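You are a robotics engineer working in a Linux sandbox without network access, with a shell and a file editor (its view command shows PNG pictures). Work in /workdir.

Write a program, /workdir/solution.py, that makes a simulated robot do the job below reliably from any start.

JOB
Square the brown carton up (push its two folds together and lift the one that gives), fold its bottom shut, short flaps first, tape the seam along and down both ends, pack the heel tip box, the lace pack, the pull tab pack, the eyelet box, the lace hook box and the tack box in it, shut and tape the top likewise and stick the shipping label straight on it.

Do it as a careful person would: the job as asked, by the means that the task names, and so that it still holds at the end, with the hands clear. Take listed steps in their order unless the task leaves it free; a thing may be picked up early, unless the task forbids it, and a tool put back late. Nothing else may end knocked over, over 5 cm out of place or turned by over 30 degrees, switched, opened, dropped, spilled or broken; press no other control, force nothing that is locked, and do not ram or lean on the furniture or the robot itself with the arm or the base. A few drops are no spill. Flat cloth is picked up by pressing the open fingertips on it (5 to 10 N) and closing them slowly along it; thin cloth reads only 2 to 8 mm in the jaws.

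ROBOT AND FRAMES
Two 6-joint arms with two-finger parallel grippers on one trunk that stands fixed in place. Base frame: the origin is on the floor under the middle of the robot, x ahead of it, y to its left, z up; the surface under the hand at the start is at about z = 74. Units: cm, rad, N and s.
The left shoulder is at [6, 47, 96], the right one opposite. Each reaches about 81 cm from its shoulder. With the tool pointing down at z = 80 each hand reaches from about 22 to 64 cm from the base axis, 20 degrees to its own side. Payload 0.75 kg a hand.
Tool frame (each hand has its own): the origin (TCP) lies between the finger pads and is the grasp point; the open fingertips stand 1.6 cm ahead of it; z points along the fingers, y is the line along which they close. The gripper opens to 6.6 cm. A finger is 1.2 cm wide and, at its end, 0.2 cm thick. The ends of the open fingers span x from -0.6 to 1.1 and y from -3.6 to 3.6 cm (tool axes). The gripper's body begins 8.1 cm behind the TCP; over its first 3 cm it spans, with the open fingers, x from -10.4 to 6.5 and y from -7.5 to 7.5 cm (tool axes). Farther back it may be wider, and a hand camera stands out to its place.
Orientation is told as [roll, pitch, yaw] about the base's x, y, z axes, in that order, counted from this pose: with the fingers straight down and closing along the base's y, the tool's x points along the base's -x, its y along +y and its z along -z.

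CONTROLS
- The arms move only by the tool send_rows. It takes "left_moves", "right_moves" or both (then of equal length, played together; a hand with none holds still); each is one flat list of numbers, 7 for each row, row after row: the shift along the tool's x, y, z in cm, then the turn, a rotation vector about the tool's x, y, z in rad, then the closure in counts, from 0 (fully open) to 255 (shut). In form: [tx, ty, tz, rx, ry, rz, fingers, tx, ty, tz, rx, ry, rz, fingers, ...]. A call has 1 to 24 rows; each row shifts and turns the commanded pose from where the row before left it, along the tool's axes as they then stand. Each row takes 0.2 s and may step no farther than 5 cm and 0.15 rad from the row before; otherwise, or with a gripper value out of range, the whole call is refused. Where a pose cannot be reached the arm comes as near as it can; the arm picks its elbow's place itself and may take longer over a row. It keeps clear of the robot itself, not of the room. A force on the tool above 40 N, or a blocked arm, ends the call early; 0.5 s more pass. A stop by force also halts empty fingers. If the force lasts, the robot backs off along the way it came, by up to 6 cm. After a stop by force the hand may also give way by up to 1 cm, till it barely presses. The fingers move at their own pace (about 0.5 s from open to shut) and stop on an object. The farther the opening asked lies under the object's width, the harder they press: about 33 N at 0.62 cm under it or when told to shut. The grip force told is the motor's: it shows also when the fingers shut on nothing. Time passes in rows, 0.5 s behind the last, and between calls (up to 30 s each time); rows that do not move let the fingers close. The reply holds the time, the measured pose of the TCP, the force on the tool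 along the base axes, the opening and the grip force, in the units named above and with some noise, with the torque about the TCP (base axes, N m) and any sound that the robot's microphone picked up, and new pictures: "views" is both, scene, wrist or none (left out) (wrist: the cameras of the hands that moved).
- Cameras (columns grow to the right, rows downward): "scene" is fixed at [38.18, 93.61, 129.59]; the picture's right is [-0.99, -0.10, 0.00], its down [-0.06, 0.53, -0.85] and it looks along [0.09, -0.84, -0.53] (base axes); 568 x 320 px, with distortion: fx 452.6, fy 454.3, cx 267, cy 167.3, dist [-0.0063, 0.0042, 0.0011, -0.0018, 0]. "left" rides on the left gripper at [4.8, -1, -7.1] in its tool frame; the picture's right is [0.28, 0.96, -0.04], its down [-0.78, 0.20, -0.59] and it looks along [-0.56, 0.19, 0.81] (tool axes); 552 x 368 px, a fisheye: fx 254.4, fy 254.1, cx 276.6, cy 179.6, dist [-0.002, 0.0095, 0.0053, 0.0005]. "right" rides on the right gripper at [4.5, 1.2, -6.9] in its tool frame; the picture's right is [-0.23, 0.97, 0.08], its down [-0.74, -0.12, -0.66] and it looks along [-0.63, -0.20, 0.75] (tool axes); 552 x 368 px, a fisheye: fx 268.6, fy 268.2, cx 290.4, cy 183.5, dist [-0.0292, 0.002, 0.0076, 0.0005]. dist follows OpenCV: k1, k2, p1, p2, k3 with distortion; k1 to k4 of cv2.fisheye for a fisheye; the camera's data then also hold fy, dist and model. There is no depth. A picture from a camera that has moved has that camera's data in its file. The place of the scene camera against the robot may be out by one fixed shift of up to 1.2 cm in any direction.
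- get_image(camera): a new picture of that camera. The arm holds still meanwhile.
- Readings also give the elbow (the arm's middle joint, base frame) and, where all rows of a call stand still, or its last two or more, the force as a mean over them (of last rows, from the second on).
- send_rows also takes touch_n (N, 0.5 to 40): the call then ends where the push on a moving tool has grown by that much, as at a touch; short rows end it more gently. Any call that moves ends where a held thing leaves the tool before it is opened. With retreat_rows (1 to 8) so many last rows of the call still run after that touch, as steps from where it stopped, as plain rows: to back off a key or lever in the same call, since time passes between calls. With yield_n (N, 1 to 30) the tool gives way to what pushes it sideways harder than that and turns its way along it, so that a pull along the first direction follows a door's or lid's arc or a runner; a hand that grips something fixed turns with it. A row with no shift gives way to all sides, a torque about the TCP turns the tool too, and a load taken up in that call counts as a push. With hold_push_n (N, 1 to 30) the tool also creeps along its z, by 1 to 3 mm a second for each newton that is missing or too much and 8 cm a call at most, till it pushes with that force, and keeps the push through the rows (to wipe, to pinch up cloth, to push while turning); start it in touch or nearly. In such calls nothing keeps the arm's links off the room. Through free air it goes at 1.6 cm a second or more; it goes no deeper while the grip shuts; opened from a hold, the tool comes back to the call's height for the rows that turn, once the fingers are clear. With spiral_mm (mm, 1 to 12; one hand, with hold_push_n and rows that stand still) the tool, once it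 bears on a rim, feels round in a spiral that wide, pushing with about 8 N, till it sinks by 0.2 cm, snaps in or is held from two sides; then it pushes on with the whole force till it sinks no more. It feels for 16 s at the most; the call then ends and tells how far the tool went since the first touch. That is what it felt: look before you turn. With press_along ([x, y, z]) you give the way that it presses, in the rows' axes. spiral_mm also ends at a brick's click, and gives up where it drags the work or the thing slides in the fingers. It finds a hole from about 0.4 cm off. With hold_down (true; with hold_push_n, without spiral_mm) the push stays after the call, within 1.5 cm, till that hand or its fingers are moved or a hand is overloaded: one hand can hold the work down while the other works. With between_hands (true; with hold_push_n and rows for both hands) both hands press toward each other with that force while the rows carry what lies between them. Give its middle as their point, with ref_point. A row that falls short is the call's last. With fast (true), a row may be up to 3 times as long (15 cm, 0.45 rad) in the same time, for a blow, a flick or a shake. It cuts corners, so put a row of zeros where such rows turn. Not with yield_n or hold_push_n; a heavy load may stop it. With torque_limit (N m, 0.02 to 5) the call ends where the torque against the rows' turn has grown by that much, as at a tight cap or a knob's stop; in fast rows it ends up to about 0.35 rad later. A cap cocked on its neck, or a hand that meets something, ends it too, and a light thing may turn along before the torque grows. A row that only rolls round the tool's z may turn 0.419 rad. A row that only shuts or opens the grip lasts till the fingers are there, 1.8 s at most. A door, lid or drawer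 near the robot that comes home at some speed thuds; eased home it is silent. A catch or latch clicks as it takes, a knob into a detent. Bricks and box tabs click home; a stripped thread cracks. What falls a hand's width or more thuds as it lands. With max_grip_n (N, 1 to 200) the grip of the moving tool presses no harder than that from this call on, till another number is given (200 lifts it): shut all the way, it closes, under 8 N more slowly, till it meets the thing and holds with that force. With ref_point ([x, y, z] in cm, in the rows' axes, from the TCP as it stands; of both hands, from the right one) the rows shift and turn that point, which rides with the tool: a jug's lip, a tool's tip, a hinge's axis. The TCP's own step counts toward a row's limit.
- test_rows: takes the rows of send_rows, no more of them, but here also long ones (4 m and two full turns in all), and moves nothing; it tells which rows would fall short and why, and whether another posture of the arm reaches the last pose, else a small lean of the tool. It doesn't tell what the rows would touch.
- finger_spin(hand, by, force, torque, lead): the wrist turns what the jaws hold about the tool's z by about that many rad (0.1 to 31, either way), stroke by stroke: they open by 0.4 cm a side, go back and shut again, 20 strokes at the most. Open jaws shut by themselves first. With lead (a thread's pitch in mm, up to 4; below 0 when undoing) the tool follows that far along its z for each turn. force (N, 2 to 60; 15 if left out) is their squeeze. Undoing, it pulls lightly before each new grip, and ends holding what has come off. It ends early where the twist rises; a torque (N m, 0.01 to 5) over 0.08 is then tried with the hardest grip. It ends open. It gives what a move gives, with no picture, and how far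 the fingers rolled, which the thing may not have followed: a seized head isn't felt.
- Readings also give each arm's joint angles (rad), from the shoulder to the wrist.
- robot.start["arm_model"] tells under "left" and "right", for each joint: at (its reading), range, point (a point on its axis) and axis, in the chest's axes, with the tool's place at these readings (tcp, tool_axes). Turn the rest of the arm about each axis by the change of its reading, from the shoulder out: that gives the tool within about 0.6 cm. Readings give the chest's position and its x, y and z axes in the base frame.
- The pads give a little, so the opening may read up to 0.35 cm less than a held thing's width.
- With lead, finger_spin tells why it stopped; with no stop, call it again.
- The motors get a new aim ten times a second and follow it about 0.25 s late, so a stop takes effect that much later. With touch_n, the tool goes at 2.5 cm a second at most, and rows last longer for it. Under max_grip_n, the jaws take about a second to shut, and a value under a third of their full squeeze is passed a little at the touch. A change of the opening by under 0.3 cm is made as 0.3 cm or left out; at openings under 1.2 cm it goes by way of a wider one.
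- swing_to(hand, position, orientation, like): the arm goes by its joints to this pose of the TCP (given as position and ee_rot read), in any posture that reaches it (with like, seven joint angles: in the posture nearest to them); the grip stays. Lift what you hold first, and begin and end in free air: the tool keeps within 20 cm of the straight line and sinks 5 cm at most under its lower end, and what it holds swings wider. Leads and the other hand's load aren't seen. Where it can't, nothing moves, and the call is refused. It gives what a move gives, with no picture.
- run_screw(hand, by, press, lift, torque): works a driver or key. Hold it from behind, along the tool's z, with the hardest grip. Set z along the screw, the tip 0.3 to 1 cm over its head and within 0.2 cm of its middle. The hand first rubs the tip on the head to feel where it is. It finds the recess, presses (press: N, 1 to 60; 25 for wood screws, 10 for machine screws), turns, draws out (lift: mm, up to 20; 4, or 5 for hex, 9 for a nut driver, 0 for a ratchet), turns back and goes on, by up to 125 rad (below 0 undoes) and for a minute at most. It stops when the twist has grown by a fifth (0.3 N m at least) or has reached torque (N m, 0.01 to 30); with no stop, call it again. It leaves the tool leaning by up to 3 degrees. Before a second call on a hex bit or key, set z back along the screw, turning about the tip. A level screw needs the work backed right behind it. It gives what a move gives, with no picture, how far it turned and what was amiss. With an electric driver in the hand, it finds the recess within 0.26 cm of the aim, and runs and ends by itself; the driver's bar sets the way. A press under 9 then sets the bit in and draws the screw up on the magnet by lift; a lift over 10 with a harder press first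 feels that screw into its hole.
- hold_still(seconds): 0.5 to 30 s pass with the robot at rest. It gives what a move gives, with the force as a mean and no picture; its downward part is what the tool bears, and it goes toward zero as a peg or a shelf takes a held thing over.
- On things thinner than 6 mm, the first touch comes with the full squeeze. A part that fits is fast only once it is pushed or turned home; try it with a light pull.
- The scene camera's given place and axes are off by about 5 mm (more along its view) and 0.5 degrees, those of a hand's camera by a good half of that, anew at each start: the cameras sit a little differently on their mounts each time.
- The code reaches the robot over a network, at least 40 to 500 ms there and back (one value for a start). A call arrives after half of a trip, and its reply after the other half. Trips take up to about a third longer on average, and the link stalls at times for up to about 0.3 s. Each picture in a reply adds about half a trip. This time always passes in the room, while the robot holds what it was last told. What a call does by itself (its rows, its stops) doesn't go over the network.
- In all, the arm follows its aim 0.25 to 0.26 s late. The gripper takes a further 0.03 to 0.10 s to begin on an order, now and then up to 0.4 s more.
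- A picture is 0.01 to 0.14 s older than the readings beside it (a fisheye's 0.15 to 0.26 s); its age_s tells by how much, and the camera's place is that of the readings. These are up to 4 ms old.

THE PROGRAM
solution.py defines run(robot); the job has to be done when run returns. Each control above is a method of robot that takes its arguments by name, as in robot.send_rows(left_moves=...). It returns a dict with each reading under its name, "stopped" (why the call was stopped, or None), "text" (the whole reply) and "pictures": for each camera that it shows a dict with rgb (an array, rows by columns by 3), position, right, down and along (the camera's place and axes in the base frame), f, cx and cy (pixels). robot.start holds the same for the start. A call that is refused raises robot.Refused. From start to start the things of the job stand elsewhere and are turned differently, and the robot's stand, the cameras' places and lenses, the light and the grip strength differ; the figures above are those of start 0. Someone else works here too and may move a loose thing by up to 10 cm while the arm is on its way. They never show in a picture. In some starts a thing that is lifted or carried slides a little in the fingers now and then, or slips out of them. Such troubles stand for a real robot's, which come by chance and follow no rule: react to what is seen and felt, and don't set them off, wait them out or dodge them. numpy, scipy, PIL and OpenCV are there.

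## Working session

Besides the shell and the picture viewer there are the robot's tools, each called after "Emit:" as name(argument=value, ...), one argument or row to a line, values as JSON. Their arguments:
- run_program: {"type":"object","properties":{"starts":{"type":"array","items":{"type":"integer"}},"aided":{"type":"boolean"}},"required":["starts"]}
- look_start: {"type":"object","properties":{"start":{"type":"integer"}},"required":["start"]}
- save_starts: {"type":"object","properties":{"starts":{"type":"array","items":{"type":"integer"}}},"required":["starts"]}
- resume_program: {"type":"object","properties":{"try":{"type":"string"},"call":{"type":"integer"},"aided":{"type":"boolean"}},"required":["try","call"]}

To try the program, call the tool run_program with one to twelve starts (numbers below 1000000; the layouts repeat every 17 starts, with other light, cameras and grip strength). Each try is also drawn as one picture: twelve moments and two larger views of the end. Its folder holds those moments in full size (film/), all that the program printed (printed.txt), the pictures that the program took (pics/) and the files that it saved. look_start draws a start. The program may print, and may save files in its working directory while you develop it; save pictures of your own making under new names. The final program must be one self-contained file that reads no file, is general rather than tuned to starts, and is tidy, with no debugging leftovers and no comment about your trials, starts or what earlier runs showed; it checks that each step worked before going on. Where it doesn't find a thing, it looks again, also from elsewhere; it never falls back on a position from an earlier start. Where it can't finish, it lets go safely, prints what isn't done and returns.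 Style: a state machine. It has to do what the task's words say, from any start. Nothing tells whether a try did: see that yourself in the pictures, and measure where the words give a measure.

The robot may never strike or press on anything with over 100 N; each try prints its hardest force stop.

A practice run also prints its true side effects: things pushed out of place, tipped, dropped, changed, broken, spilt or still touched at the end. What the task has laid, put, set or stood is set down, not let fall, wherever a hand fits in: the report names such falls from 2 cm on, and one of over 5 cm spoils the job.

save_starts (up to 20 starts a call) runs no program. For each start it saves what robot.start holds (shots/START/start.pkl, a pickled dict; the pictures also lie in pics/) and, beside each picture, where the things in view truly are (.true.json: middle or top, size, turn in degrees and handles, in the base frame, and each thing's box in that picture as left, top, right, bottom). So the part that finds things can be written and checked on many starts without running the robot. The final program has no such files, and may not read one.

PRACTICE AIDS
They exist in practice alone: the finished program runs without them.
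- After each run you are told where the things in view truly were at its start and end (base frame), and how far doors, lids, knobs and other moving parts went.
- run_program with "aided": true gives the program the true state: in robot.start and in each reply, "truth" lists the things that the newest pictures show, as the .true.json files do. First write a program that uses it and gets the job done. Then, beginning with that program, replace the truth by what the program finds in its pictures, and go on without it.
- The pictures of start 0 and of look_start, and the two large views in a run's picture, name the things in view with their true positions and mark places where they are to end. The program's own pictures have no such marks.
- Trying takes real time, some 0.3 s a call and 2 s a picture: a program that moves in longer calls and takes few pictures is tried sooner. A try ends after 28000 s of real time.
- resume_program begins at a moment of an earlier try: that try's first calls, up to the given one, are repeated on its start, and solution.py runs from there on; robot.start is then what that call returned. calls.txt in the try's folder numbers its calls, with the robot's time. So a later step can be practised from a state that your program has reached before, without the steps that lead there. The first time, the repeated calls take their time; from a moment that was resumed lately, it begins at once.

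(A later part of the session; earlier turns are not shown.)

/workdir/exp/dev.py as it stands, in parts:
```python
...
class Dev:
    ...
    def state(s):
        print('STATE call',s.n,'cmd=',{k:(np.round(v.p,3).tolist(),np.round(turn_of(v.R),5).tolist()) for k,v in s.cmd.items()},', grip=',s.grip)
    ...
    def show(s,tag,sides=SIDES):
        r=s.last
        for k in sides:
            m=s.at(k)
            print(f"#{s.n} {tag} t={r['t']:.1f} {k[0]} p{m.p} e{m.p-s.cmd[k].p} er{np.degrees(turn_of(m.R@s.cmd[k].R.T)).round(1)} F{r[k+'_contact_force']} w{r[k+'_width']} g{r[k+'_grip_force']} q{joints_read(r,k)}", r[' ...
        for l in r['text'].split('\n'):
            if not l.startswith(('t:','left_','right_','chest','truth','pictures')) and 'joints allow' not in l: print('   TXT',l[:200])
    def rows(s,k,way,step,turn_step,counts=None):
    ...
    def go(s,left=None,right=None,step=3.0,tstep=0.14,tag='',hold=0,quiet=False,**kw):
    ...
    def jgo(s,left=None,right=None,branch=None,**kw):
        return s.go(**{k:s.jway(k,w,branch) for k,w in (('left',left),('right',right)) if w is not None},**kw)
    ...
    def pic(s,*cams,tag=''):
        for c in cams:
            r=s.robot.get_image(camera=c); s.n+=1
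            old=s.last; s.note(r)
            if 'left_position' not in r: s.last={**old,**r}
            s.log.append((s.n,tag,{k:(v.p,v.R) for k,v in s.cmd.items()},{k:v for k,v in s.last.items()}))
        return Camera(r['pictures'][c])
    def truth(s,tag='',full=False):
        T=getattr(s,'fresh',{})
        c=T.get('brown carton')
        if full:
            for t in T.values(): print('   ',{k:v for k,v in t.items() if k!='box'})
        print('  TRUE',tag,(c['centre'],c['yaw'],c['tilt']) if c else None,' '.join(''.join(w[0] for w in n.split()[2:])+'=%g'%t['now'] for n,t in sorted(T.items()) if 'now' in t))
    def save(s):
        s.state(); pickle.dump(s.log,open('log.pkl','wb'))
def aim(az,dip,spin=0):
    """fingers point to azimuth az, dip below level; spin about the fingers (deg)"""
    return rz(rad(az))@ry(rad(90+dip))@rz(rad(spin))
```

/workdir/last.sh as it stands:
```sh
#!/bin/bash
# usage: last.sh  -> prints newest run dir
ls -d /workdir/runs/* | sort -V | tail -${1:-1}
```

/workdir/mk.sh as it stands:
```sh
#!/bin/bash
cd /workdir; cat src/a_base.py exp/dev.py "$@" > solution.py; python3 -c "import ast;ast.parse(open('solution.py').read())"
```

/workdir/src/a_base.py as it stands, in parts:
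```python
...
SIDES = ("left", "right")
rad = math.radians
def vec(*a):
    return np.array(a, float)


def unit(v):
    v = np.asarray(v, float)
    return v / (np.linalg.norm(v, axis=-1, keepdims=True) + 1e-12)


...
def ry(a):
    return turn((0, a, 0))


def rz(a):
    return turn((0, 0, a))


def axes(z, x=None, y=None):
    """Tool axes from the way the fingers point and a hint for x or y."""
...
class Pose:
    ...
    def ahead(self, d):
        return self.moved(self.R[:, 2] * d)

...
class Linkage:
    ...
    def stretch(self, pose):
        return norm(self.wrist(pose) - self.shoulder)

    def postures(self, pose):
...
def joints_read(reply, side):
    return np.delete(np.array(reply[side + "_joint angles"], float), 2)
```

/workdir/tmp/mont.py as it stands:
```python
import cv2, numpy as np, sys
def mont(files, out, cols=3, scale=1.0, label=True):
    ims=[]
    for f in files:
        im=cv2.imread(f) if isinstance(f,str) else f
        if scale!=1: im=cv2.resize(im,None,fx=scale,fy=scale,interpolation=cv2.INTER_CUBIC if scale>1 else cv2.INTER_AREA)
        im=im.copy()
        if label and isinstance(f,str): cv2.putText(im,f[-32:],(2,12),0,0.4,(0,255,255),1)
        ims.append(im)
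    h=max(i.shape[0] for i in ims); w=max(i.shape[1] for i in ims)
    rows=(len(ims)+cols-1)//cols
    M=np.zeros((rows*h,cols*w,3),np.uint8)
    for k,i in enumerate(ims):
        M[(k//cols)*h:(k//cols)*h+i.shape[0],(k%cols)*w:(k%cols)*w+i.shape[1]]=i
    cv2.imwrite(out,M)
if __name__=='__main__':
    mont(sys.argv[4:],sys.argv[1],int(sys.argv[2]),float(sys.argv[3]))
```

```bash
cd /workdir; R=$(./last.sh); grep -v "carton\|box\|pack" $R/out.txt; python3 tmp/mont.py tmp/a.png 2 1.6 $(ls $R/pics/*{right,left}.png | grep -v 000_)
```

```text
   WARN limits left [0.54 1.08 0.2  0.14 2.12 0.5 ] 78.52741541037939
   WARN reach left a 8 60.2
   WARN reach left a 9 60.6
   WARN reach left a 10 60.6
#1 a t=3.4 l p[50.22 17.87 94.68] e[0.14 0.26 0.02] er[ 0.5 -0.4  0.2] F[-6.0, 4.1, 0.3] w6.6 g0.0 q[0.54 1.06 0.23 0.13 2.1  0.5 ] 
#1 a t=3.4 r p[ 40.87 -30.24 102.17] e[-0.   -0.01 -0.4 ] er[0.9 1.  0.7] F[12.8, 1.1, -1.7] w6.6 g0.0 q[-0.01  0.07  1.94  1.05  1.37  1.2 ] 
#2  t=4.4 l p[50.22 17.87 94.68] e[0.14 0.26 0.02] er[ 0.5 -0.4  0.2] F[-6.5, 3.9, 0.4] w6.6 g0.0 q[0.54 1.06 0.23 0.13 2.1  0.5 ] 
#2  t=4.4 r p[ 40.88 -30.27 102.18] e[ 0.01 -0.04 -0.39] er[1.  1.1 0.7] F[13.3, -0.2, -1.2] w6.6 g0.1 q[-0.01  0.07  1.94  1.05  1.37  1.2 ] 
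    {'name': 'shipping label', 'centre': [62.0, -42.8, 81.6], 'size': [7.6, 11.4, 0.0], 'yaw': -89.0, 'tilt': 0, 'foot_top_z': [81.5, 81.6]}
    {'name': 'red tape gun', 'centre': [39.4, -33.4, 76.9], 'size': [30.7, 12.5, 5.8], 'yaw': -7.0, 'tilt': 0, 'foot_top_z': [74.0, 79.8], 'handles': [[29.9, -34.0, 76.9]]}
    {'name': 'spares board', 'centre': [62.6, 35.7, 74.3], 'size': [21.0, 24.4, 0.6], 'yaw': -132.0, 'tilt': 0, 'foot_top_z': [74.0, 74.6]}
  TRUE  ([41.6, 9.6, 74.2], -88.0, 0) fbf=0 ftf=0 lbf=0 ltf=0 lw=2
   WARN limits left [0.47 1.13 0.2  0.1  2.   0.5 ] 82.33824437506728
   WARN reach left a 0 60.6
   WARN reach left a 1 60.6
   WARN reach left a 2 60.6
#6 a t=7.0 l p[54.25 20.5  90.42] e[-0.09 -0.02 -0.53] er[0.5 0.4 0. ] F[3.3, -1.9, 1.3] w6.6 g0.1 q[0.47 1.12 0.24 0.1  1.98 0.5 ] 
#6 a t=7.0 r p[ 50.5  -31.36  84.93] e[-0.37  0.37  0.36] er[1.3 0.5 0.7] F[-11.4, 0.6, 4.5] w6.6 g0.2 q[-0.03  0.66  1.67  1.12  1.23  0.88] 
#7  t=8.0 l p[54.25 20.5  90.4 ] e[-0.09 -0.02 -0.55] er[0.5 0.4 0. ] F[3.2, -0.7, 1.5] w6.6 g0.1 q[0.47 1.12 0.24 0.1  1.98 0.5 ] 
#7  t=8.0 r p[ 50.52 -31.37  84.92] e[-0.35  0.36  0.35] er[1.3 0.5 0.6] F[-11.3, -0.1, 5.5] w6.6 g0.1 q[-0.03  0.66  1.67  1.13  1.23  0.88] 
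   WARN limits left [0.58 1.13 0.2  0.07 1.94 0.47] 84.40771517447841
   WARN reach left a 0 60.6
   WARN reach left a 1 60.6
#10 a t=9.7 l p[52.58 15.56 89.93] e[ 0.1   0.37 -0.77] er[0.7 0.3 0.3] F[6.6, -3.2, 1.2] w6.6 g0.1 q[0.57 1.11 0.27 0.06 1.9  0.47] 
#10 a t=9.7 r p[ 41.76 -29.97  88.  ] e[-0.11  0.26 -0.57] er[1.3 1.5 0.2] F[12.2, -1.0, -6.2] w6.6 g0.0 q[0.   0.39 2.06 1.18 1.17 0.8 ] 
#11  t=10.7 l p[52.58 15.57 89.88] e[ 0.1   0.38 -0.82] er[0.9 0.4 0.3] F[6.5, -3.6, 1.0] w6.6 g0.2 q[0.57 1.11 0.27 0.06 1.9  0.47] 
#11  t=10.7 r p[ 41.71 -29.97  88.  ] e[-0.16  0.26 -0.57] er[1.3 1.5 0.4] F[12.6, -0.8, -5.8] w6.6 g0.1 q[0.   0.39 2.06 1.18 1.17 0.8 ] 
STATE call 13 cmd= {'left': ([52.475, 15.185, 90.704], [-0.18648, -2.99535, -0.01314]), 'right': ([41.872, -30.231, 88.566], [-1.61835, -1.61835, -0.88042])} , grip= {'left': 0, 'right': 0}
```

View /workdir/tmp/a.png

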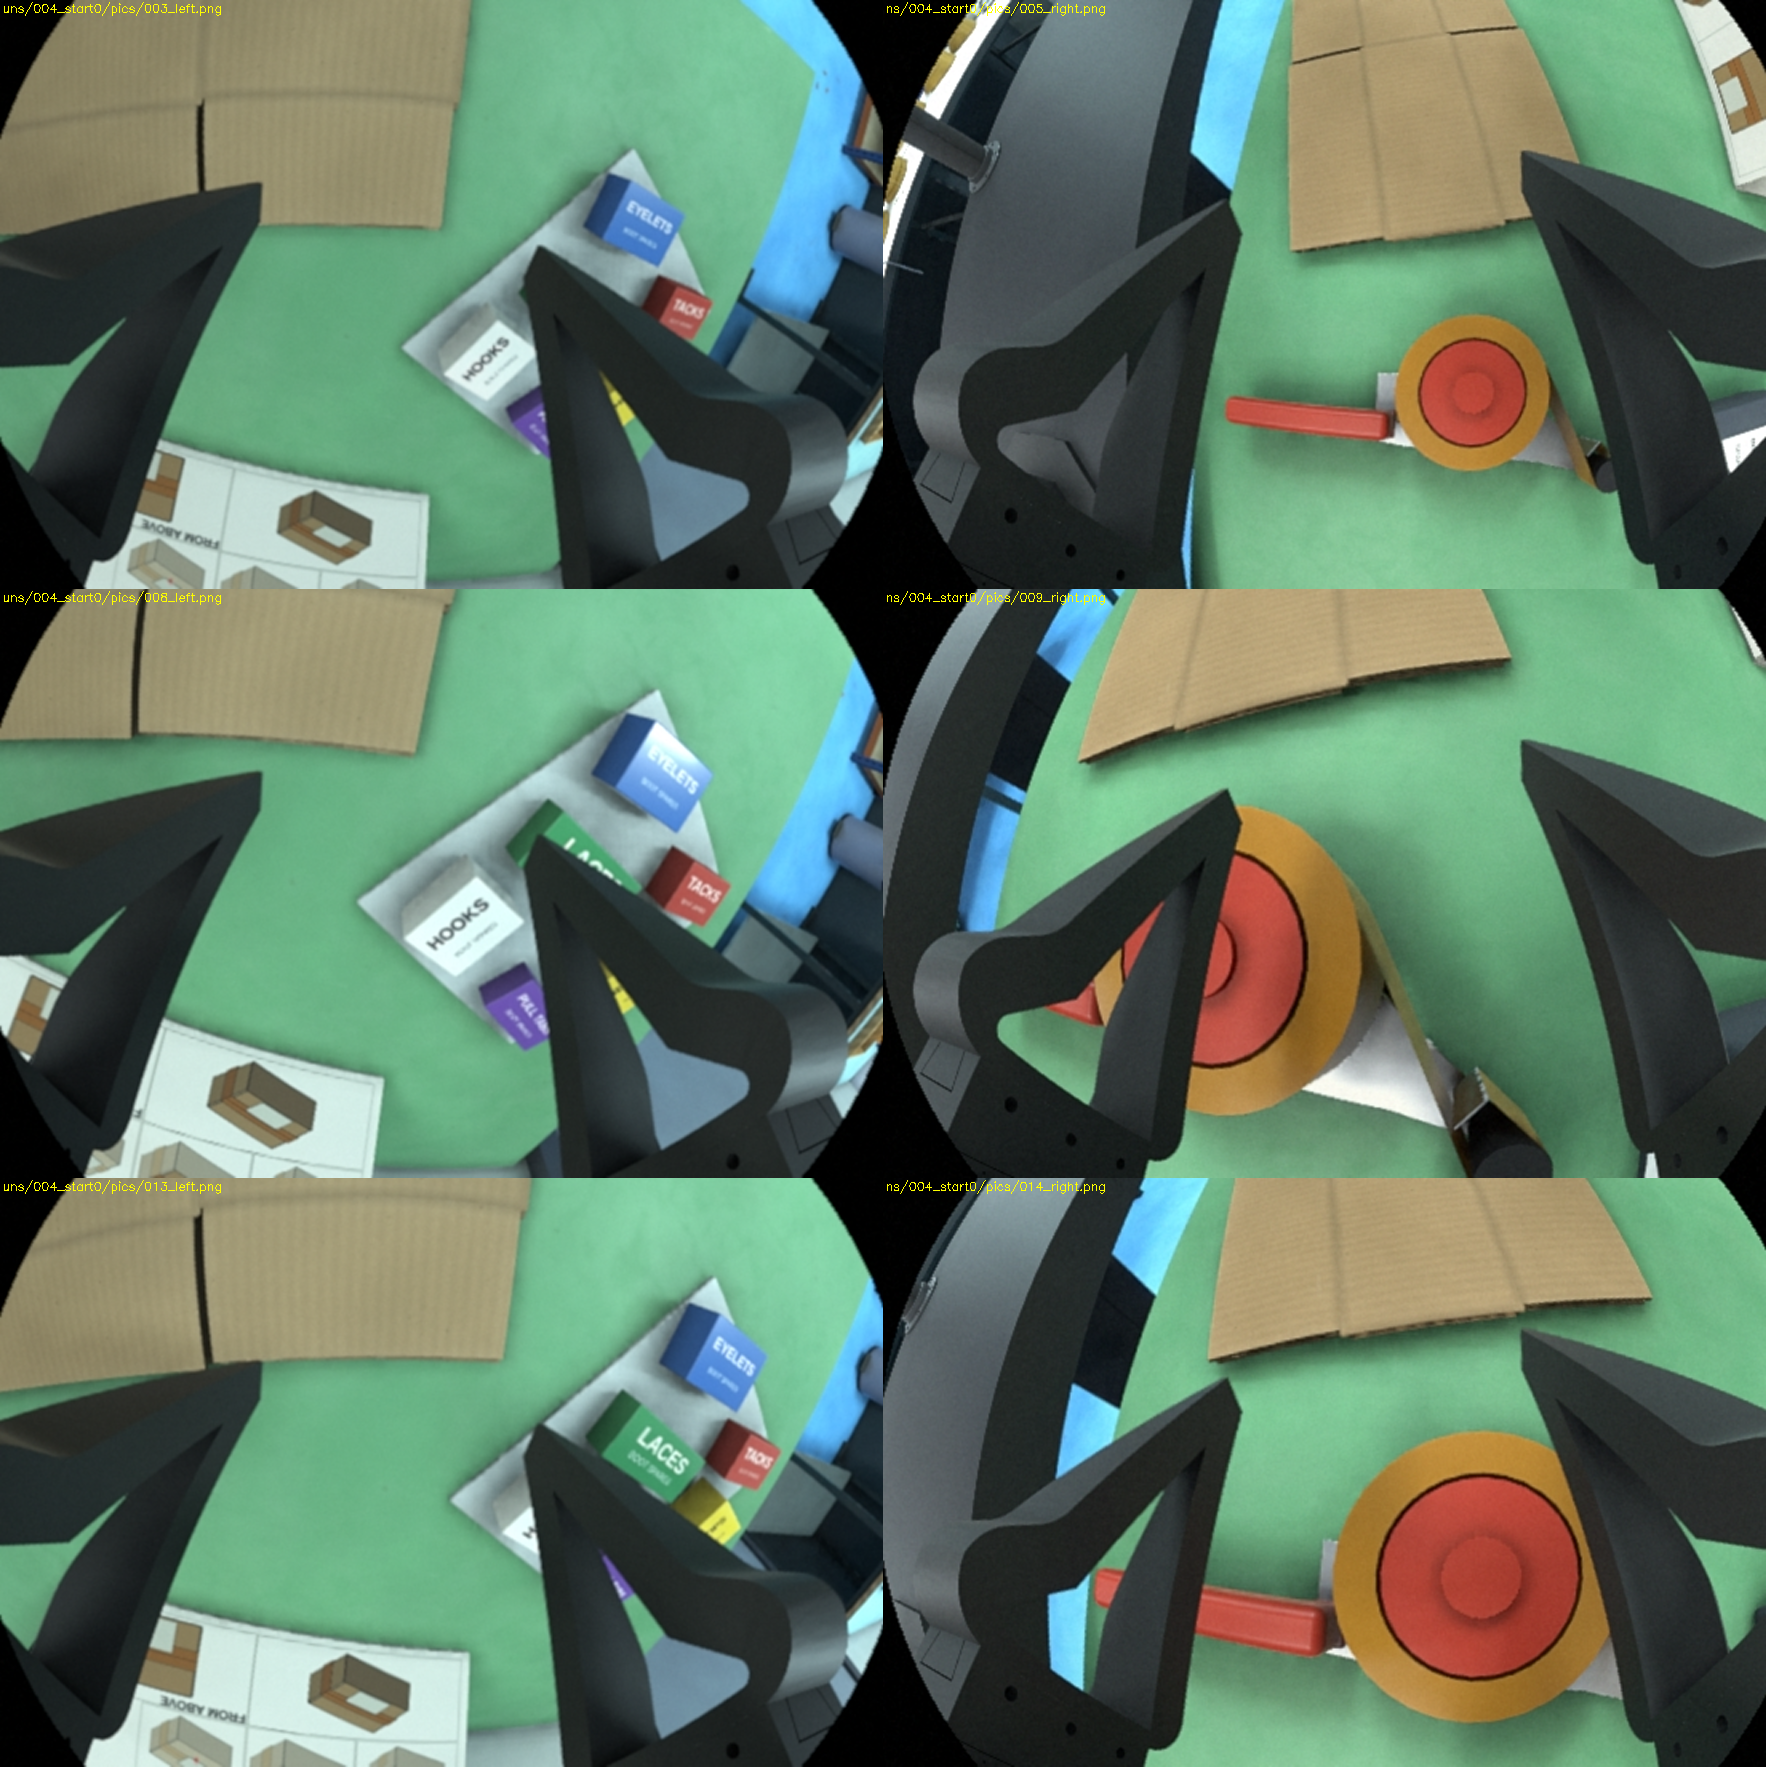

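```bash
cd /workdir; cat > exp/e3.py <<'E'
def tip(p,R): return Pose(vec(*p)-R[:,2]*1.6,R)
def run(robot):
    d=Dev(robot)
    c=d.T['brown carton']; yaw=c['yaw']; tz=c['foot_top_z'][0]
    C=Pose((c['centre'][0],c['centre'][1],tz),rz(rad(yaw)))   # x to the right fold
    RL=aim(yaw,41,0); RR=aim(yaw+180,41,0)
    d.jgo(left=tip(C(-14,0,8),RL),right=tip(C(31,0,10),aim(yaw+180,65,0)),tag='pre')
    R1=aim(yaw+180,65,0)
    d.go(left=tip(C(-14,0,1),RL),right=tip(C(31.5,0,1),R1),tag='down',step=1.5)
    for z in (0.5,0,-0.5): d.go(left=tip(C(-14,0,z),RL),right=tip(C(31.5,0,z),R1),tag='down')
    d.pic('scene','left','right'); d.truth()
    d.go(left=tip(C(-12,0,0.4),RL),right=tip(C(28.5,0,0.4),R1),tag='push',step=0.5)
    d.pic('scene','left','right'); d.truth()
    for a in (10,20,35,50,65,80,92):
        R=aim(yaw+180,np.interp(a,[0,35,90],[65,40,30]),0)
        d.go(left=tip(C(-12,0,0.4),RL),right=tip(C(12+16.3*math.cos(rad(a)),0,0.4+16.3*math.sin(rad(a))),R),tag='lift%d'%a,step=1)
        d.pic('scene'); d.truth()
    d.pic('left','right'); d.truth(full=True); d.state()
    d.go(right=d.cmd['right'].ahead(-12),step=1,tag='back')
    d.pic('scene'); d.truth()
    robot.hold_still(seconds=5); d.n+=1
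    d.pic('scene'); d.truth()
    d.save()
E
./mk.sh exp/e3.py
```

```text
(no output)
```

Emit:
run_program(
  starts=[0],
  aided=true,
)

```text
start 0: the program ran to its end; ended at 32 s after 32 calls; force stops 5, the hardest at 50 N; side effects: order carton left is still touched; picture: runs/005_start0/film.png
truly, at the start (base frame, cm): brown carton middle [41.6, 9.6, 74.2], turned -88.0 degrees; heel tip box middle [66.9, 41.7, 76.5], turned 143.0 degrees; brown carton inside top [37.1, 9.5, 82.9], turned -88.0 degrees; lace pack middle [59.4, 33.4, 75.9], turned 64.0 degrees; pull tab pack middle [72.6, 34.2, 75.8], turned 44.0 degrees; eyelet box middle [52.0, 36.4, 76.2], turned 74.0 degrees; lace hook box middle [63.9, 26.4, 76.2], turned 145.0 degrees; tack box middle [59.4, 44.3, 76.1], turned 78.0 degrees; shipping label middle [62.0, -42.8, 81.6], turned -89.0 degrees; brown carton back bottom flap middle [32.7, -7.7, 75.2], turned to 0.0 degrees (shut 90.0, open 0.0); brown carton front bottom flap middle [32.2, 9.3, 74.2], turned to 0.0 degrees (shut 90.0, open 0.0); brown carton left bottom flap middle [32.5, 12.8, 74.9], turned to 0.0 degrees (shut 90.0, open 0.0); brown carton back wall middle [42.1, -7.4, 75.2], turned to 178.0 degrees (shut 90.0, open 0.0); brown carton left wall middle [41.5, 13.1, 74.9], turned to 2.0 degrees (shut 90.0, open 0.0); brown carton back top flap middle [51.5, -7.1, 75.2], turned to 0.0 degrees (shut 90.0, open 0.0); brown carton front top flap middle [51.0, 9.9, 74.2], turned to 0.0 degrees (shut 90.0, open 0.0)
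truly, at the end (base frame, cm): brown carton middle [41.3, 10.2, 74.2], turned -87.0 degrees; heel tip box middle [66.9, 41.7, 76.5], turned 143.0 degrees; brown carton inside top [36.9, 10.0, 82.9], turned -87.0 degrees; lace pack middle [59.4, 33.4, 75.9], turned 64.0 degrees; pull tab pack middle [72.6, 34.2, 75.8], turned 44.0 degrees; eyelet box middle [52.0, 36.4, 76.2], turned 74.0 degrees; lace hook box middle [63.9, 26.4, 76.2], turned 145.0 degrees; tack box middle [59.4, 44.3, 76.1], turned 78.0 degrees; shipping label middle [62.0, -42.8, 81.6], turned -89.0 degrees; brown carton left wall middle [41.2, 13.7, 74.9], turned to 2.0 degrees (shut 90.0, open 0.0); brown carton left bottom flap middle [32.2, 13.2, 74.9], turned to 0.0 degrees (shut 90.0, open 0.0); brown carton left top flap middle [50.1, 14.2, 74.9], turned to 0.0 degrees (shut 90.0, open 0.0); brown carton front bottom flap middle [32.0, 9.7, 74.2], turned to 0.0 degrees (shut 90.0, open 0.0); brown carton front top flap middle [50.7, 10.7, 74.2], turned to 0.0 degrees (shut 90.0, open 0.0); brown carton back wall middle [42.2, -6.8, 75.2], turned to 178.0 degrees (shut 90.0, open 0.0); brown carton back bottom flap middle [32.9, -7.3, 75.2], turned to 0.0 degrees (shut 90.0, open 0.0)
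truly, parts that move: brown carton back bottom flap turns from 90 (shut) to 0 (open) degrees: 0 at the start, 0 to 0 on the way, 0 at the end; brown carton front bottom flap turns from 90 (shut) to 0 (open) degrees: 0 at the start, 0 to 0 on the way, 0 at the end; brown carton left bottom flap turns from 90 (shut) to 0 (open) degrees: 0 at the start, 0 to 0 on the way, 0 at the end; brown carton back wall turns from 90 (shut) to 0 (open) degrees: 178 at the start, 178 to 178 on the way, 178 at the end; brown carton left wall turns from 90 (shut) to 0 (open) degrees: 2 at the start, 2 to 2 on the way, 2 at the end; brown carton back top flap turns from 90 (shut) to 0 (open) degrees: 0 at the start, 0 to 0 on the way, 0 at the end; brown carton front top flap turns from 90 (shut) to 0 (open) degrees: 0 at the start, 0 to 0 on the way, 0 at the end; brown carton left top flap turns from 90 (shut) to 0 (open) degrees: 0 at the start, 0 to 0 on the way, 0 at the end
```

```bash
cd /workdir; R=$(./last.sh); grep -v "{'name" $R/out.txt | sed 's/ w6.*//'; python3 tmp/mont.py tmp/a.png 3 0.9 $(ls $R/pics/*scene.png | tail -9)
```

```text
#1 pre t=3.4 l p[41.31 24.78 83.72] e[ 0.24 -0.02  0.67] er[ 0.  -0.8 -0.5] F[2.8, -0.7, 4.3]
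#1 pre t=3.4 r p[ 42.29 -21.91  84.74] e[-0.42  0.15 -0.71] er[0.1 1.4 0.2] F[12.7, 7.6, -5.0]
#2 down t=5.4 l p[41.2  24.88 77.02] e[0.13 0.08 0.97] er[-0.3 -0.   0. ] F[-16.5, 11.1, 22.2]
#2 down t=5.4 r p[ 42.75 -22.06  77.03] e[0.03 0.5  0.58] er[ 0.9 -0.2  0.2] F[0.5, 0.8, 4.5]
#3 down t=6.2 l p[41.23 24.91 77.  ] e[0.16 0.11 1.45] er[-0.7  0.   0.4] F[-15.1, 13.6, 29.9]
#3 down t=6.2 r p[ 42.7  -22.1   76.49] e[-0.02  0.46  0.54] er[ 0.8 -0.1  0. ] F[-2.4, -1.3, 5.1]
#4 down STOP t=7.1 l p[41.24 24.93 76.99] e[0.17 0.13 1.94] er[-1.   0.5  0.5] F[1.3, 2.1, 2.0]
#4 down STOP t=7.1 r p[ 42.7  -22.09  76.26] e[-0.02  0.47  0.81] er[ 1.   0.1 -0. ] F[-2.6, -1.4, 1.2]
   TXT stops so far: 1, the hardest at 42 N
   TXT stopped in row 1 (left hand): the force on the tool passed its limit at 42 N (the readings are from after the stop); the commanded pose is now the measured one
#5 down STOP t=8.2 l p[41.28 24.96 76.98] e[0.21 0.16 2.43] er[-1.5  0.6  0.7] F[1.6, 2.0, 3.4]
#5 down STOP t=8.2 r p[ 42.71 -22.1   76.26] e[-0.01  0.46  1.31] er[ 1.  0. -0.] F[-4.3, -1.6, 3.9]
   TXT stops so far: 2, the hardest at 50 N
   TXT stopped in row 1 (left hand): the force on the tool passed its limit at 50 N (the readings are from after the stop); the commanded pose is now the measured one
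  TRUE  ([41.6, 9.6, 74.2], -88.0, 0) bw=178 lbf=0 ltf=0 lw=2 rtf=-0 rw=2
#9 push STOP t=10.2 l p[41.59 24.42 77.04] e[0.45 1.62 1.59] er[-0.8  0.1  1.1] F[-7.1, 9.7, 9.8]
#9 push STOP t=10.2 r p[ 42.69 -20.58  76.25] e[ 0.07 -1.02  0.4 ] er[0.4 0.  0.1] F[6.6, 4.0, -3.2]
   TXT stops so far: 3, the hardest at 50 N
   TXT stopped in row 6 (left hand): the force on the tool passed its limit at 47 N (the readings are from after the stop); the commanded pose is now the measured one
  TRUE  ([41.4, 10.0, 74.2], -87.0, 0) bw=178 lbf=0 lw=2 rbf=-0 rtf=-0 rw=2
#13 lift10 STOP t=12.1 l p[41.79 23.8  77.09] e[0.65 1.   1.64] er[-1.2 -0.4  1.1] F[2.0, -1.5, 1.0]
#13 lift10 STOP t=12.1 r p[ 42.33 -19.55  77.71] e[-0.28 -0.26 -0.88] er[-0.9  0.9  0.1] F[-4.3, -3.6, 1.9]
   TXT stops so far: 4, the hardest at 50 N
   TXT stopped in row 3 (left hand): the force on the tool passed its limit at 40 N (the readings are from after the stop); the commanded pose is now the measured one
  TRUE  ([41.3, 10.3, 74.2], -87.0, 0) bw=178 lbf=0 ltf=0 lw=2 rbf=-0 rtf=-0 rw=2
#15 lift20 STOP t=14.0 l p[41.92 23.76 77.04] e[0.78 0.96 1.59] er[-1.1 -0.4  1.8] F[0.2, 1.1, 2.9]
#15 lift20 STOP t=14.0 r p[ 42.51 -18.85  80.05] e[-0.08 -0.14 -1.16] er[-0.8  0.2 -0.1] F[-1.5, -1.3, 1.4]
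   TXT stops so far: 5, the hardest at 50 N
   TXT stopped in row 4 (left hand): the force on the tool passed its limit at 40 N (the readings are from after the stop); the commanded pose is now the measured one
  TRUE  ([41.3, 10.3, 74.2], -87.0, 0) bw=178 lbf=0 ltf=0 lw=2 rbf=-0 rtf=-0 rw=2
#17 lift35 t=15.9 l p[41.96 23.7  77.09] e[0.82 0.9  1.64] er[-1.  -0.7  1.5] F[-14.6, 20.1, 29.0]
#17 lift35 t=15.9 r p[ 42.43 -16.84  83.64] e[-0.1   0.12 -1.14] er[-1.   0.5 -0. ] F[11.3, 5.9, -7.7]
   TXT stops so far: 5, the hardest at 50 N
  TRUE  ([41.3, 10.2, 74.2], -87.0, 0) bw=178 lbf=0 ltf=0 lw=2 rbf=-0 rtf=-0 rw=2
#19 lift50 t=17.6 l p[41.96 23.69 77.09] e[0.82 0.89 1.64] er[-0.9 -0.7  1.5] F[-15.6, 21.5, 29.1]
#19 lift50 t=17.6 r p[ 42.11 -14.47  86.32] e[-0.32 -0.33 -1.54] er[-1.2  1.2 -0.4] F[0.4, -1.5, -8.0]
   TXT stops so far: 5, the hardest at 50 N
  TRUE  ([41.3, 10.2, 74.2], -87.0, 0) bbf=0 bw=178 lbf=0 ltf=0 lw=2 rbf=-0 rw=2
#21 lift65 t=19.3 l p[41.96 23.69 77.09] e[0.82 0.89 1.64] er[-0.9 -0.7  1.5] F[-15.3, 20.4, 29.4]
#21 lift65 t=19.3 r p[ 41.98 -10.96  88.58] e[-0.33 -0.37 -1.5 ] er[-1.4  1.3  0.2] F[-0.4, -1.3, -6.7]
   TXT stops so far: 5, the hardest at 50 N
  TRUE  ([41.3, 10.2, 74.2], -87.0, 0) bbf=0 bw=178 lbf=0 ltf=0 lw=2 rbf=-0 rw=2
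#23 lift80 t=21.0 l p[41.96 23.69 77.09] e[0.82 0.89 1.64] er[-0.9 -0.7  1.5] F[-14.1, 20.6, 29.7]
#23 lift80 t=21.0 r p[42.07 -6.84 91.42] e[-0.1  -0.26  0.12] er[-0.4 -0.2 -0.2] F[-9.3, -8.1, 3.4]
   TXT stops so far: 5, the hardest at 50 N
  TRUE  ([41.3, 10.2, 74.2], -87.0, 0) bw=178 fbf=0 ftf=0 lbf=0 ltf=0 lw=2 rw=2
#25 lift92 t=22.6 l p[41.96 23.69 77.09] e[0.82 0.89 1.64] er[-0.9 -0.7  1.5] F[-15.6, 21.0, 29.2]
#25 lift92 t=22.6 r p[41.92 -3.42 91.5 ] e[-0.13 -0.21  0.01] er[-0.7 -0.4  0. ] F[-9.3, -8.4, 3.4]
   TXT stops so far: 5, the hardest at 50 N
  TRUE  ([41.3, 10.2, 74.2], -87.0, 0) bw=178 fbf=0 ftf=0 lbf=0 ltf=0 lw=2 rw=2
  TRUE  ([41.3, 10.2, 74.2], -87.0, 0) bbf=0 bw=178 fbf=0 ftf=0 lbf=0 ltf=0 lw=2
STATE call 28 cmd= {'left': ([41.139, 22.799, 75.45], [1.67934, 1.73901, -0.76532]), 'right': ([42.047, -3.209, 91.49], [-1.61574, 1.5603, 0.93285])} , grip= {'left': 0, 'right': 0}
#29 back t=25.9 r p[ 42.42 -13.32  96.49] e[ 0.01  0.27 -1.  ] er[-0.9  0.4 -0.3] F[11.8, 6.8, -5.4]
   TXT stops so far: 5, the hardest at 50 N
  TRUE  ([41.3, 10.2, 74.2], -87.0, 0) bbf=0 bw=178 fbf=0 ftf=0 lbf=0 ltf=0 lw=2
  TRUE  ([41.3, 10.2, 74.2], -87.0, 0) bbf=0 bw=178 fbf=0 ftf=0 lbf=0 ltf=0 lw=2
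STATE call 32 cmd= {'left': ([41.139, 22.799, 75.45], [1.67934, 1.73901, -0.76532]), 'right': ([42.41, -13.595, 97.49], [-1.61574, 1.5603, 0.93285])} , grip= {'left': 0, 'right': 0}
```

View /workdir/tmp/a.png

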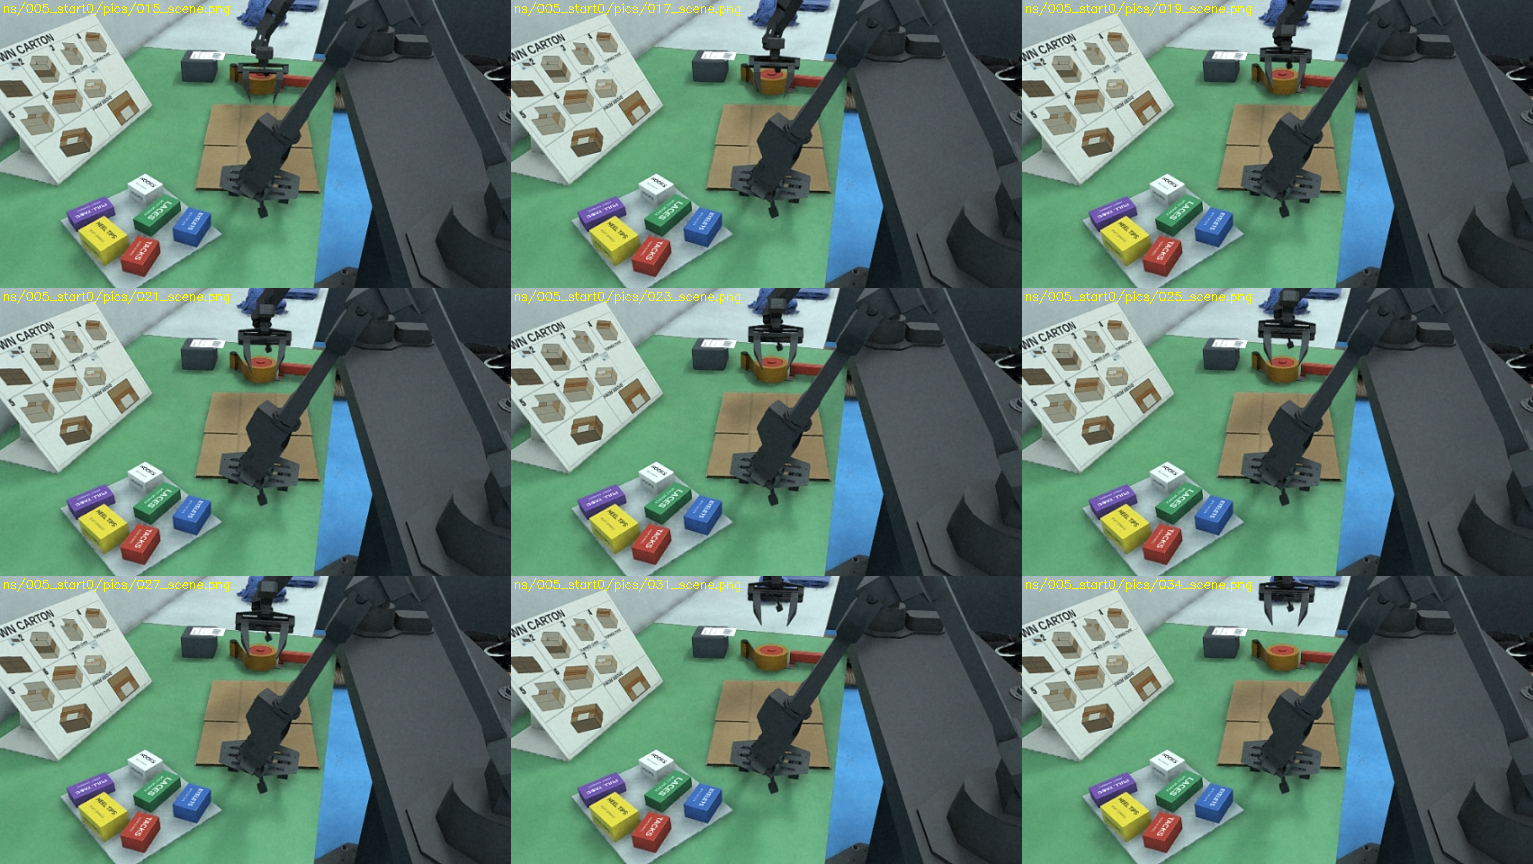

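```bash
cd /workdir; sed -i "s/and 'joints allow' not in l:/and 'joints allow' not in l and 'stops so far' not in l:/" exp/dev.py; cat >> exp/dev.py <<'E'
def tip(p,R): return Pose(vec(*p)-R[:,2]*1.6,R)
E
cat > exp/e4.py <<'E'
def run(robot):
    d=Dev(robot); rng=np.random.default_rng(1)
    c=d.T['brown carton']; yaw=c['yaw']; tz=c['foot_top_z'][0]
    C=Pose((c['centre'][0],c['centre'][1],tz),rz(rad(yaw)))
    park={'left':Pose((35,48,102),aim(0,80)),'right':Pose((35,-48,102),aim(0,80))}
    d.jgo(right=park['right'],quiet=True)
    for k in SIDES:
        L=d.link[k]; sg=-L.sign; P=[]
        while len(P)<20:
            p=vec(rng.uniform(32,58),sg*rng.uniform(-5,32),rng.uniform(88,106))
            tgt=C(8.5,0,0)+vec(0,sg*4,0)
            v=unit(tgt-p); az=math.degrees(math.atan2(p[1]-L.shoulder[1],p[0]-6))
            R=axes(v,x=vec(-math.cos(rad(az)),-math.sin(rad(az)),-0.3))@rz(rad(rng.uniform(-110,110)))@ry(rad(22))
            g=Pose(p,R); q=L.postures(g)[0]
            if L.stretch(g)<59.5 and np.all(q>L.low+0.2) and np.all(q<L.high-0.1) and q[4]>0.3 and abs(q[3])<1.6 and R[2,2]<-0.25: P.append((q,g))
        cur=joints_read(d.last,k)
        while P:
            i=int(np.argmin([np.abs(q-cur).sum() for q,g in P])); cur,g=P.pop(i)
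            d.jgo(**{k:g},branch=0,hold=2,views='wrist',tag='cal')
        d.jgo(**{k:park[k]},branch=0,quiet=True)
    d.save()
E
./mk.sh exp/e4.py
```

```text
(no output)
```

Emit:
run_program(
  starts=[0,3,12],
  aided=true,
)

```text
start 0: the program ran to its end; ended at 106 s after 43 calls; force stops 0; side effects: none; picture: runs/006_start0/film.png
truly, at the start (base frame, cm): brown carton middle [41.6, 9.6, 74.2], turned -88.0 degrees; heel tip box middle [66.9, 41.7, 76.5], turned 143.0 degrees; brown carton inside top [37.1, 9.5, 82.9], turned -88.0 degrees; lace pack middle [59.4, 33.4, 75.9], turned 64.0 degrees; pull tab pack middle [72.6, 34.2, 75.8], turned 44.0 degrees; eyelet box middle [52.0, 36.4, 76.2], turned 74.0 degrees; lace hook box middle [63.9, 26.4, 76.2], turned 145.0 degrees; tack box middle [59.4, 44.3, 76.1], turned 78.0 degrees; shipping label middle [62.0, -42.8, 81.6], turned -89.0 degrees; brown carton back bottom flap middle [32.7, -7.7, 75.2], turned to 0.0 degrees (shut 90.0, open 0.0); brown carton front bottom flap middle [32.2, 9.3, 74.2], turned to 0.0 degrees (shut 90.0, open 0.0); brown carton left bottom flap middle [32.5, 12.8, 74.9], turned to 0.0 degrees (shut 90.0, open 0.0); brown carton back wall middle [42.1, -7.4, 75.2], turned to 178.0 degrees (shut 90.0, open 0.0); brown carton left wall middle [41.5, 13.1, 74.9], turned to 2.0 degrees (shut 90.0, open 0.0); brown carton back top flap middle [51.5, -7.1, 75.2], turned to 0.0 degrees (shut 90.0, open 0.0); brown carton front top flap middle [51.0, 9.9, 74.2], turned to 0.0 degrees (shut 90.0, open 0.0)
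truly, at the end (base frame, cm): brown carton middle [41.6, 9.6, 74.2], turned -88.0 degrees; heel tip box middle [66.9, 41.7, 76.5], turned 143.0 degrees; brown carton inside top [37.1, 9.5, 82.9], turned -88.0 degrees; lace pack middle [59.4, 33.4, 75.9], turned 64.0 degrees; pull tab pack middle [72.6, 34.2, 75.8], turned 44.0 degrees; eyelet box middle [52.0, 36.4, 76.2], turned 74.0 degrees; lace hook box middle [63.9, 26.4, 76.2], turned 145.0 degrees; tack box middle [59.4, 44.3, 76.1], turned 78.0 degrees; shipping label middle [62.0, -42.8, 81.6], turned -89.0 degrees; red tape gun middle [39.4, -33.4, 76.9], turned -7.0 degrees; label feeder middle [64.6, -42.8, 77.8], turned -89.0 degrees; spares board middle [62.6, 35.7, 74.3], turned -132.0 degrees; brown carton left bottom flap middle [32.5, 12.8, 74.9], turned to 0.0 degrees (shut 90.0, open 0.0); brown carton left wall middle [41.5, 13.1, 74.9], turned to 2.0 degrees (shut 90.0, open 0.0)
truly, parts that move: brown carton back bottom flap turns from 90 (shut) to 0 (open) degrees: 0 at the start, 0 to 0 on the way, 0 at the end; brown carton front bottom flap turns from 90 (shut) to 0 (open) degrees: 0 at the start, 0 to 0 on the way, 0 at the end; brown carton left bottom flap turns from 90 (shut) to 0 (open) degrees: 0 at the start, 0 to 0 on the way, 0 at the end; brown carton back wall turns from 90 (shut) to 0 (open) degrees: 178 at the start, 178 to 178 on the way, 178 at the end; brown carton left wall turns from 90 (shut) to 0 (open) degrees: 2 at the start, 2 to 2 on the way, 2 at the end; brown carton back top flap turns from 90 (shut) to 0 (open) degrees: 0 at the start, 0 to 0 on the way, 0 at the end; brown carton front top flap turns from 90 (shut) to 0 (open) degrees: 0 at the start, 0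 to 0 on the way, 0 at the end; brown carton left top flap turns from 90 (shut) to 0 (open) degrees: 0 at the start, 0 to 0 on the way, 0 at the end

start 3: the program ran to its end; ended at 114 s after 43 calls; force stops 0; side effects: none; picture: runs/006_start3/film.png
truly, at the start (base frame, cm): brown carton middle [44.0, 9.2, 74.8], turned -90.0 degrees; heel tip box middle [63.6, 41.4, 76.9], turned 78.0 degrees; brown carton inside top [39.5, 9.2, 83.5], turned -90.0 degrees; lace pack middle [52.8, 44.0, 76.5], turned -23.0 degrees; pull tab pack middle [61.2, 32.9, 76.3], turned -13.0 degrees; eyelet box middle [49.2, 34.3, 76.7], turned -102.0 degrees; lace hook box middle [52.1, 51.6, 76.7], turned -94.0 degrees; tack box middle [62.6, 50.8, 76.6], turned 62.0 degrees; shipping label middle [72.4, -27.5, 82.1], turned -101.0 degrees; brown carton back bottom flap middle [34.5, -7.8, 75.8], turned to 0.0 degrees (shut 90.0, open 0.0); brown carton back wall middle [43.9, -7.8, 75.8], turned to 178.0 degrees (shut 90.0, open 0.0); brown carton front bottom flap middle [34.6, 9.2, 74.8], turned to 0.0 degrees (shut 90.0, open 0.0); brown carton left bottom flap middle [35.0, 12.7, 75.5], turned to 0.0 degrees (shut 90.0, open 0.0); brown carton left wall middle [44.0, 12.7, 75.5], turned to 2.0 degrees (shut 90.0, open 0.0); brown carton back top flap middle [53.3, -7.9, 75.8], turned to 0.0 degrees (shut 90.0, open 0.0); brown carton front top flap middle [53.4, 9.1, 74.8], turned to 0.0 degrees (shut 90.0, open 0.0)
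truly, at the end (base frame, cm): brown carton middle [44.0, 9.2, 74.8], turned -90.0 degrees; heel tip box middle [63.6, 41.4, 76.9], turned 78.0 degrees; brown carton inside top [39.5, 9.2, 83.5], turned -90.0 degrees; lace pack middle [52.8, 44.0, 76.5], turned -23.0 degrees; pull tab pack middle [61.2, 32.9, 76.3], turned -13.0 degrees; eyelet box middle [49.2, 34.3, 76.7], turned -102.0 degrees; lace hook box middle [52.1, 51.6, 76.7], turned -94.0 degrees; tack box middle [62.6, 50.8, 76.6], turned 62.0 degrees; shipping label middle [72.4, -27.5, 82.1], turned -101.0 degrees; spares board middle [57.7, 42.3, 74.9], turned 174.0 degrees; red tape gun middle [49.2, -26.8, 77.5], turned -11.0 degrees; brown carton left bottom flap middle [35.0, 12.7, 75.5], turned to 0.0 degrees (shut 90.0, open 0.0); brown carton left wall middle [44.0, 12.7, 75.5], turned to 2.0 degrees (shut 90.0, open 0.0)
truly, parts that move: brown carton back bottom flap turns from 90 (shut) to 0 (open) degrees: 0 at the start, 0 to 0 on the way, 0 at the end; brown carton back wall turns from 90 (shut) to 0 (open) degrees: 178 at the start, 178 to 178 on the way, 178 at the end; brown carton front bottom flap turns from 90 (shut) to 0 (open) degrees: 0 at the start, 0 to 0 on the way, 0 at the end; brown carton left bottom flap turns from 90 (shut) to 0 (open) degrees: 0 at the start, 0 to 0 on the way, 0 at the end; brown carton left wall turns from 90 (shut) to 0 (open) degrees: 2 at the start, 2 to 2 on the way, 2 at the end; brown carton back top flap turns from 90 (shut) to 0 (open) degrees: 0 at the start, 0 to 0 on the way, 0 at the end; brown carton front top flap turns from 90 (shut) to 0 (open) degrees: 0 at the start, 0 to 0 on the way, 0 at the end; brown carton left top flap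 turns from 90 (shut) to 0 (open) degrees: 0 at the start, 0 to 0 on the way, 0 at the end

start 12: the program ran to its end; ended at 105 s after 43 calls; force stops 0; side effects: none; picture: runs/006_start12/film.png
truly, at the start (base frame, cm): brown carton middle [47.1, 0.9, 74.8], turned -94.0 degrees; heel tip box middle [43.1, 27.5, 76.9], turned -12.0 degrees; brown carton inside top [42.6, 1.2, 83.5], turned -94.0 degrees; lace pack middle [34.2, 27.8, 76.4], turned 69.0 degrees; pull tab pack middle [42.8, 36.8, 76.2], turned -8.0 degrees; eyelet box middle [50.9, 26.2, 76.7], turned -104.0 degrees; lace hook box middle [32.5, 39.4, 76.7], turned 96.0 degrees; tack box middle [51.8, 37.4, 76.6], turned -81.0 degrees; shipping label middle [68.3, -42.4, 82.1], turned -87.0 degrees; brown carton back bottom flap middle [36.7, -15.5, 75.8], turned to 0.0 degrees (shut 90.0, open 0.0); brown carton front bottom flap middle [37.7, 1.5, 74.8], turned to 0.0 degrees (shut 90.0, open 0.0); brown carton left bottom flap middle [38.3, 5.0, 75.5], turned to 0.0 degrees (shut 90.0, open 0.0); brown carton right bottom flap middle [36.8, -19.0, 75.1], turned to -0.0 degrees (shut 90.0, open 0.0); brown carton back wall middle [46.0, -16.1, 75.8], turned to 178.0 degrees (shut 90.0, open 0.0); spares board middle [42.8, 33.2, 74.9], turned 93.0 degrees; brown carton left wall middle [47.3, 4.4, 75.5], turned to 2.0 degrees (shut 90.0, open 0.0)
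truly, at the end (base frame, cm): brown carton middle [47.1, 0.9, 74.8], turned -94.0 degrees; heel tip box middle [43.1, 27.5, 76.9], turned -12.0 degrees; brown carton inside top [42.6, 1.2, 83.5], turned -94.0 degrees; lace pack middle [34.2, 27.8, 76.4], turned 69.0 degrees; pull tab pack middle [42.8, 36.8, 76.2], turned -8.0 degrees; eyelet box middle [50.9, 26.2, 76.7], turned -104.0 degrees; lace hook box middle [32.5, 39.4, 76.7], turned 96.0 degrees; tack box middle [51.8, 37.4, 76.6], turned -81.0 degrees; shipping label middle [68.3, -42.4, 82.1], turned -87.0 degrees; red tape gun middle [45.7, -43.6, 77.5], turned 41.0 degrees; spares board middle [42.8, 33.2, 74.9], turned 93.0 degrees; brown carton right bottom flap middle [36.8, -19.0, 75.1], turned to -0.0 degrees (shut 90.0, open 0.0); brown carton right wall middle [45.8, -19.6, 75.1], turned to 2.0 degrees (shut 90.0, open 0.0); brown carton back bottom flap middle [36.7, -15.5, 75.8], turned to 0.0 degrees (shut 90.0, open 0.0); brown carton back wall middle [46.0, -16.1, 75.8], turned to 178.0 degrees (shut 90.0, open 0.0); brown carton right top flap middle [54.8, -20.1, 75.1], turned to -0.0 degrees (shut 90.0, open 0.0)
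truly, parts that move: brown carton back bottom flap turns from 90 (shut) to 0 (open) degrees: 0 at the start, 0 to 0 on the way, 0 at the end; brown carton front bottom flap turns from 90 (shut) to 0 (open) degrees: 0 at the start, 0 to 0 on the way, 0 at the end; brown carton left bottom flap turns from 90 (shut) to 0 (open) degrees: 0 at the start, 0 to 0 on the way, 0 at the end; brown carton right bottom flap turns from 90 (shut) to 0 (open) degrees: -0 at the start, -0 to -0 on the way, -0 at the end; brown carton back wall turns from 90 (shut) to 0 (open) degrees: 178 at the start, 178 to 178 on the way, 178 at the end; brown carton left wall turns from 90 (shut) to 0 (open) degrees: 2 at the start, 2 to 2 on the way, 2 at the end; brown carton right wall turns from 90 (shut) to 0 (open) degrees: 2 at the start, 2 to 2 on the way, 2 at the end; brown carton left top flap turns from 90 (shut) to 0 (open) degrees: 0 at the start, 0 to 0 on the way, 0 at the end
```

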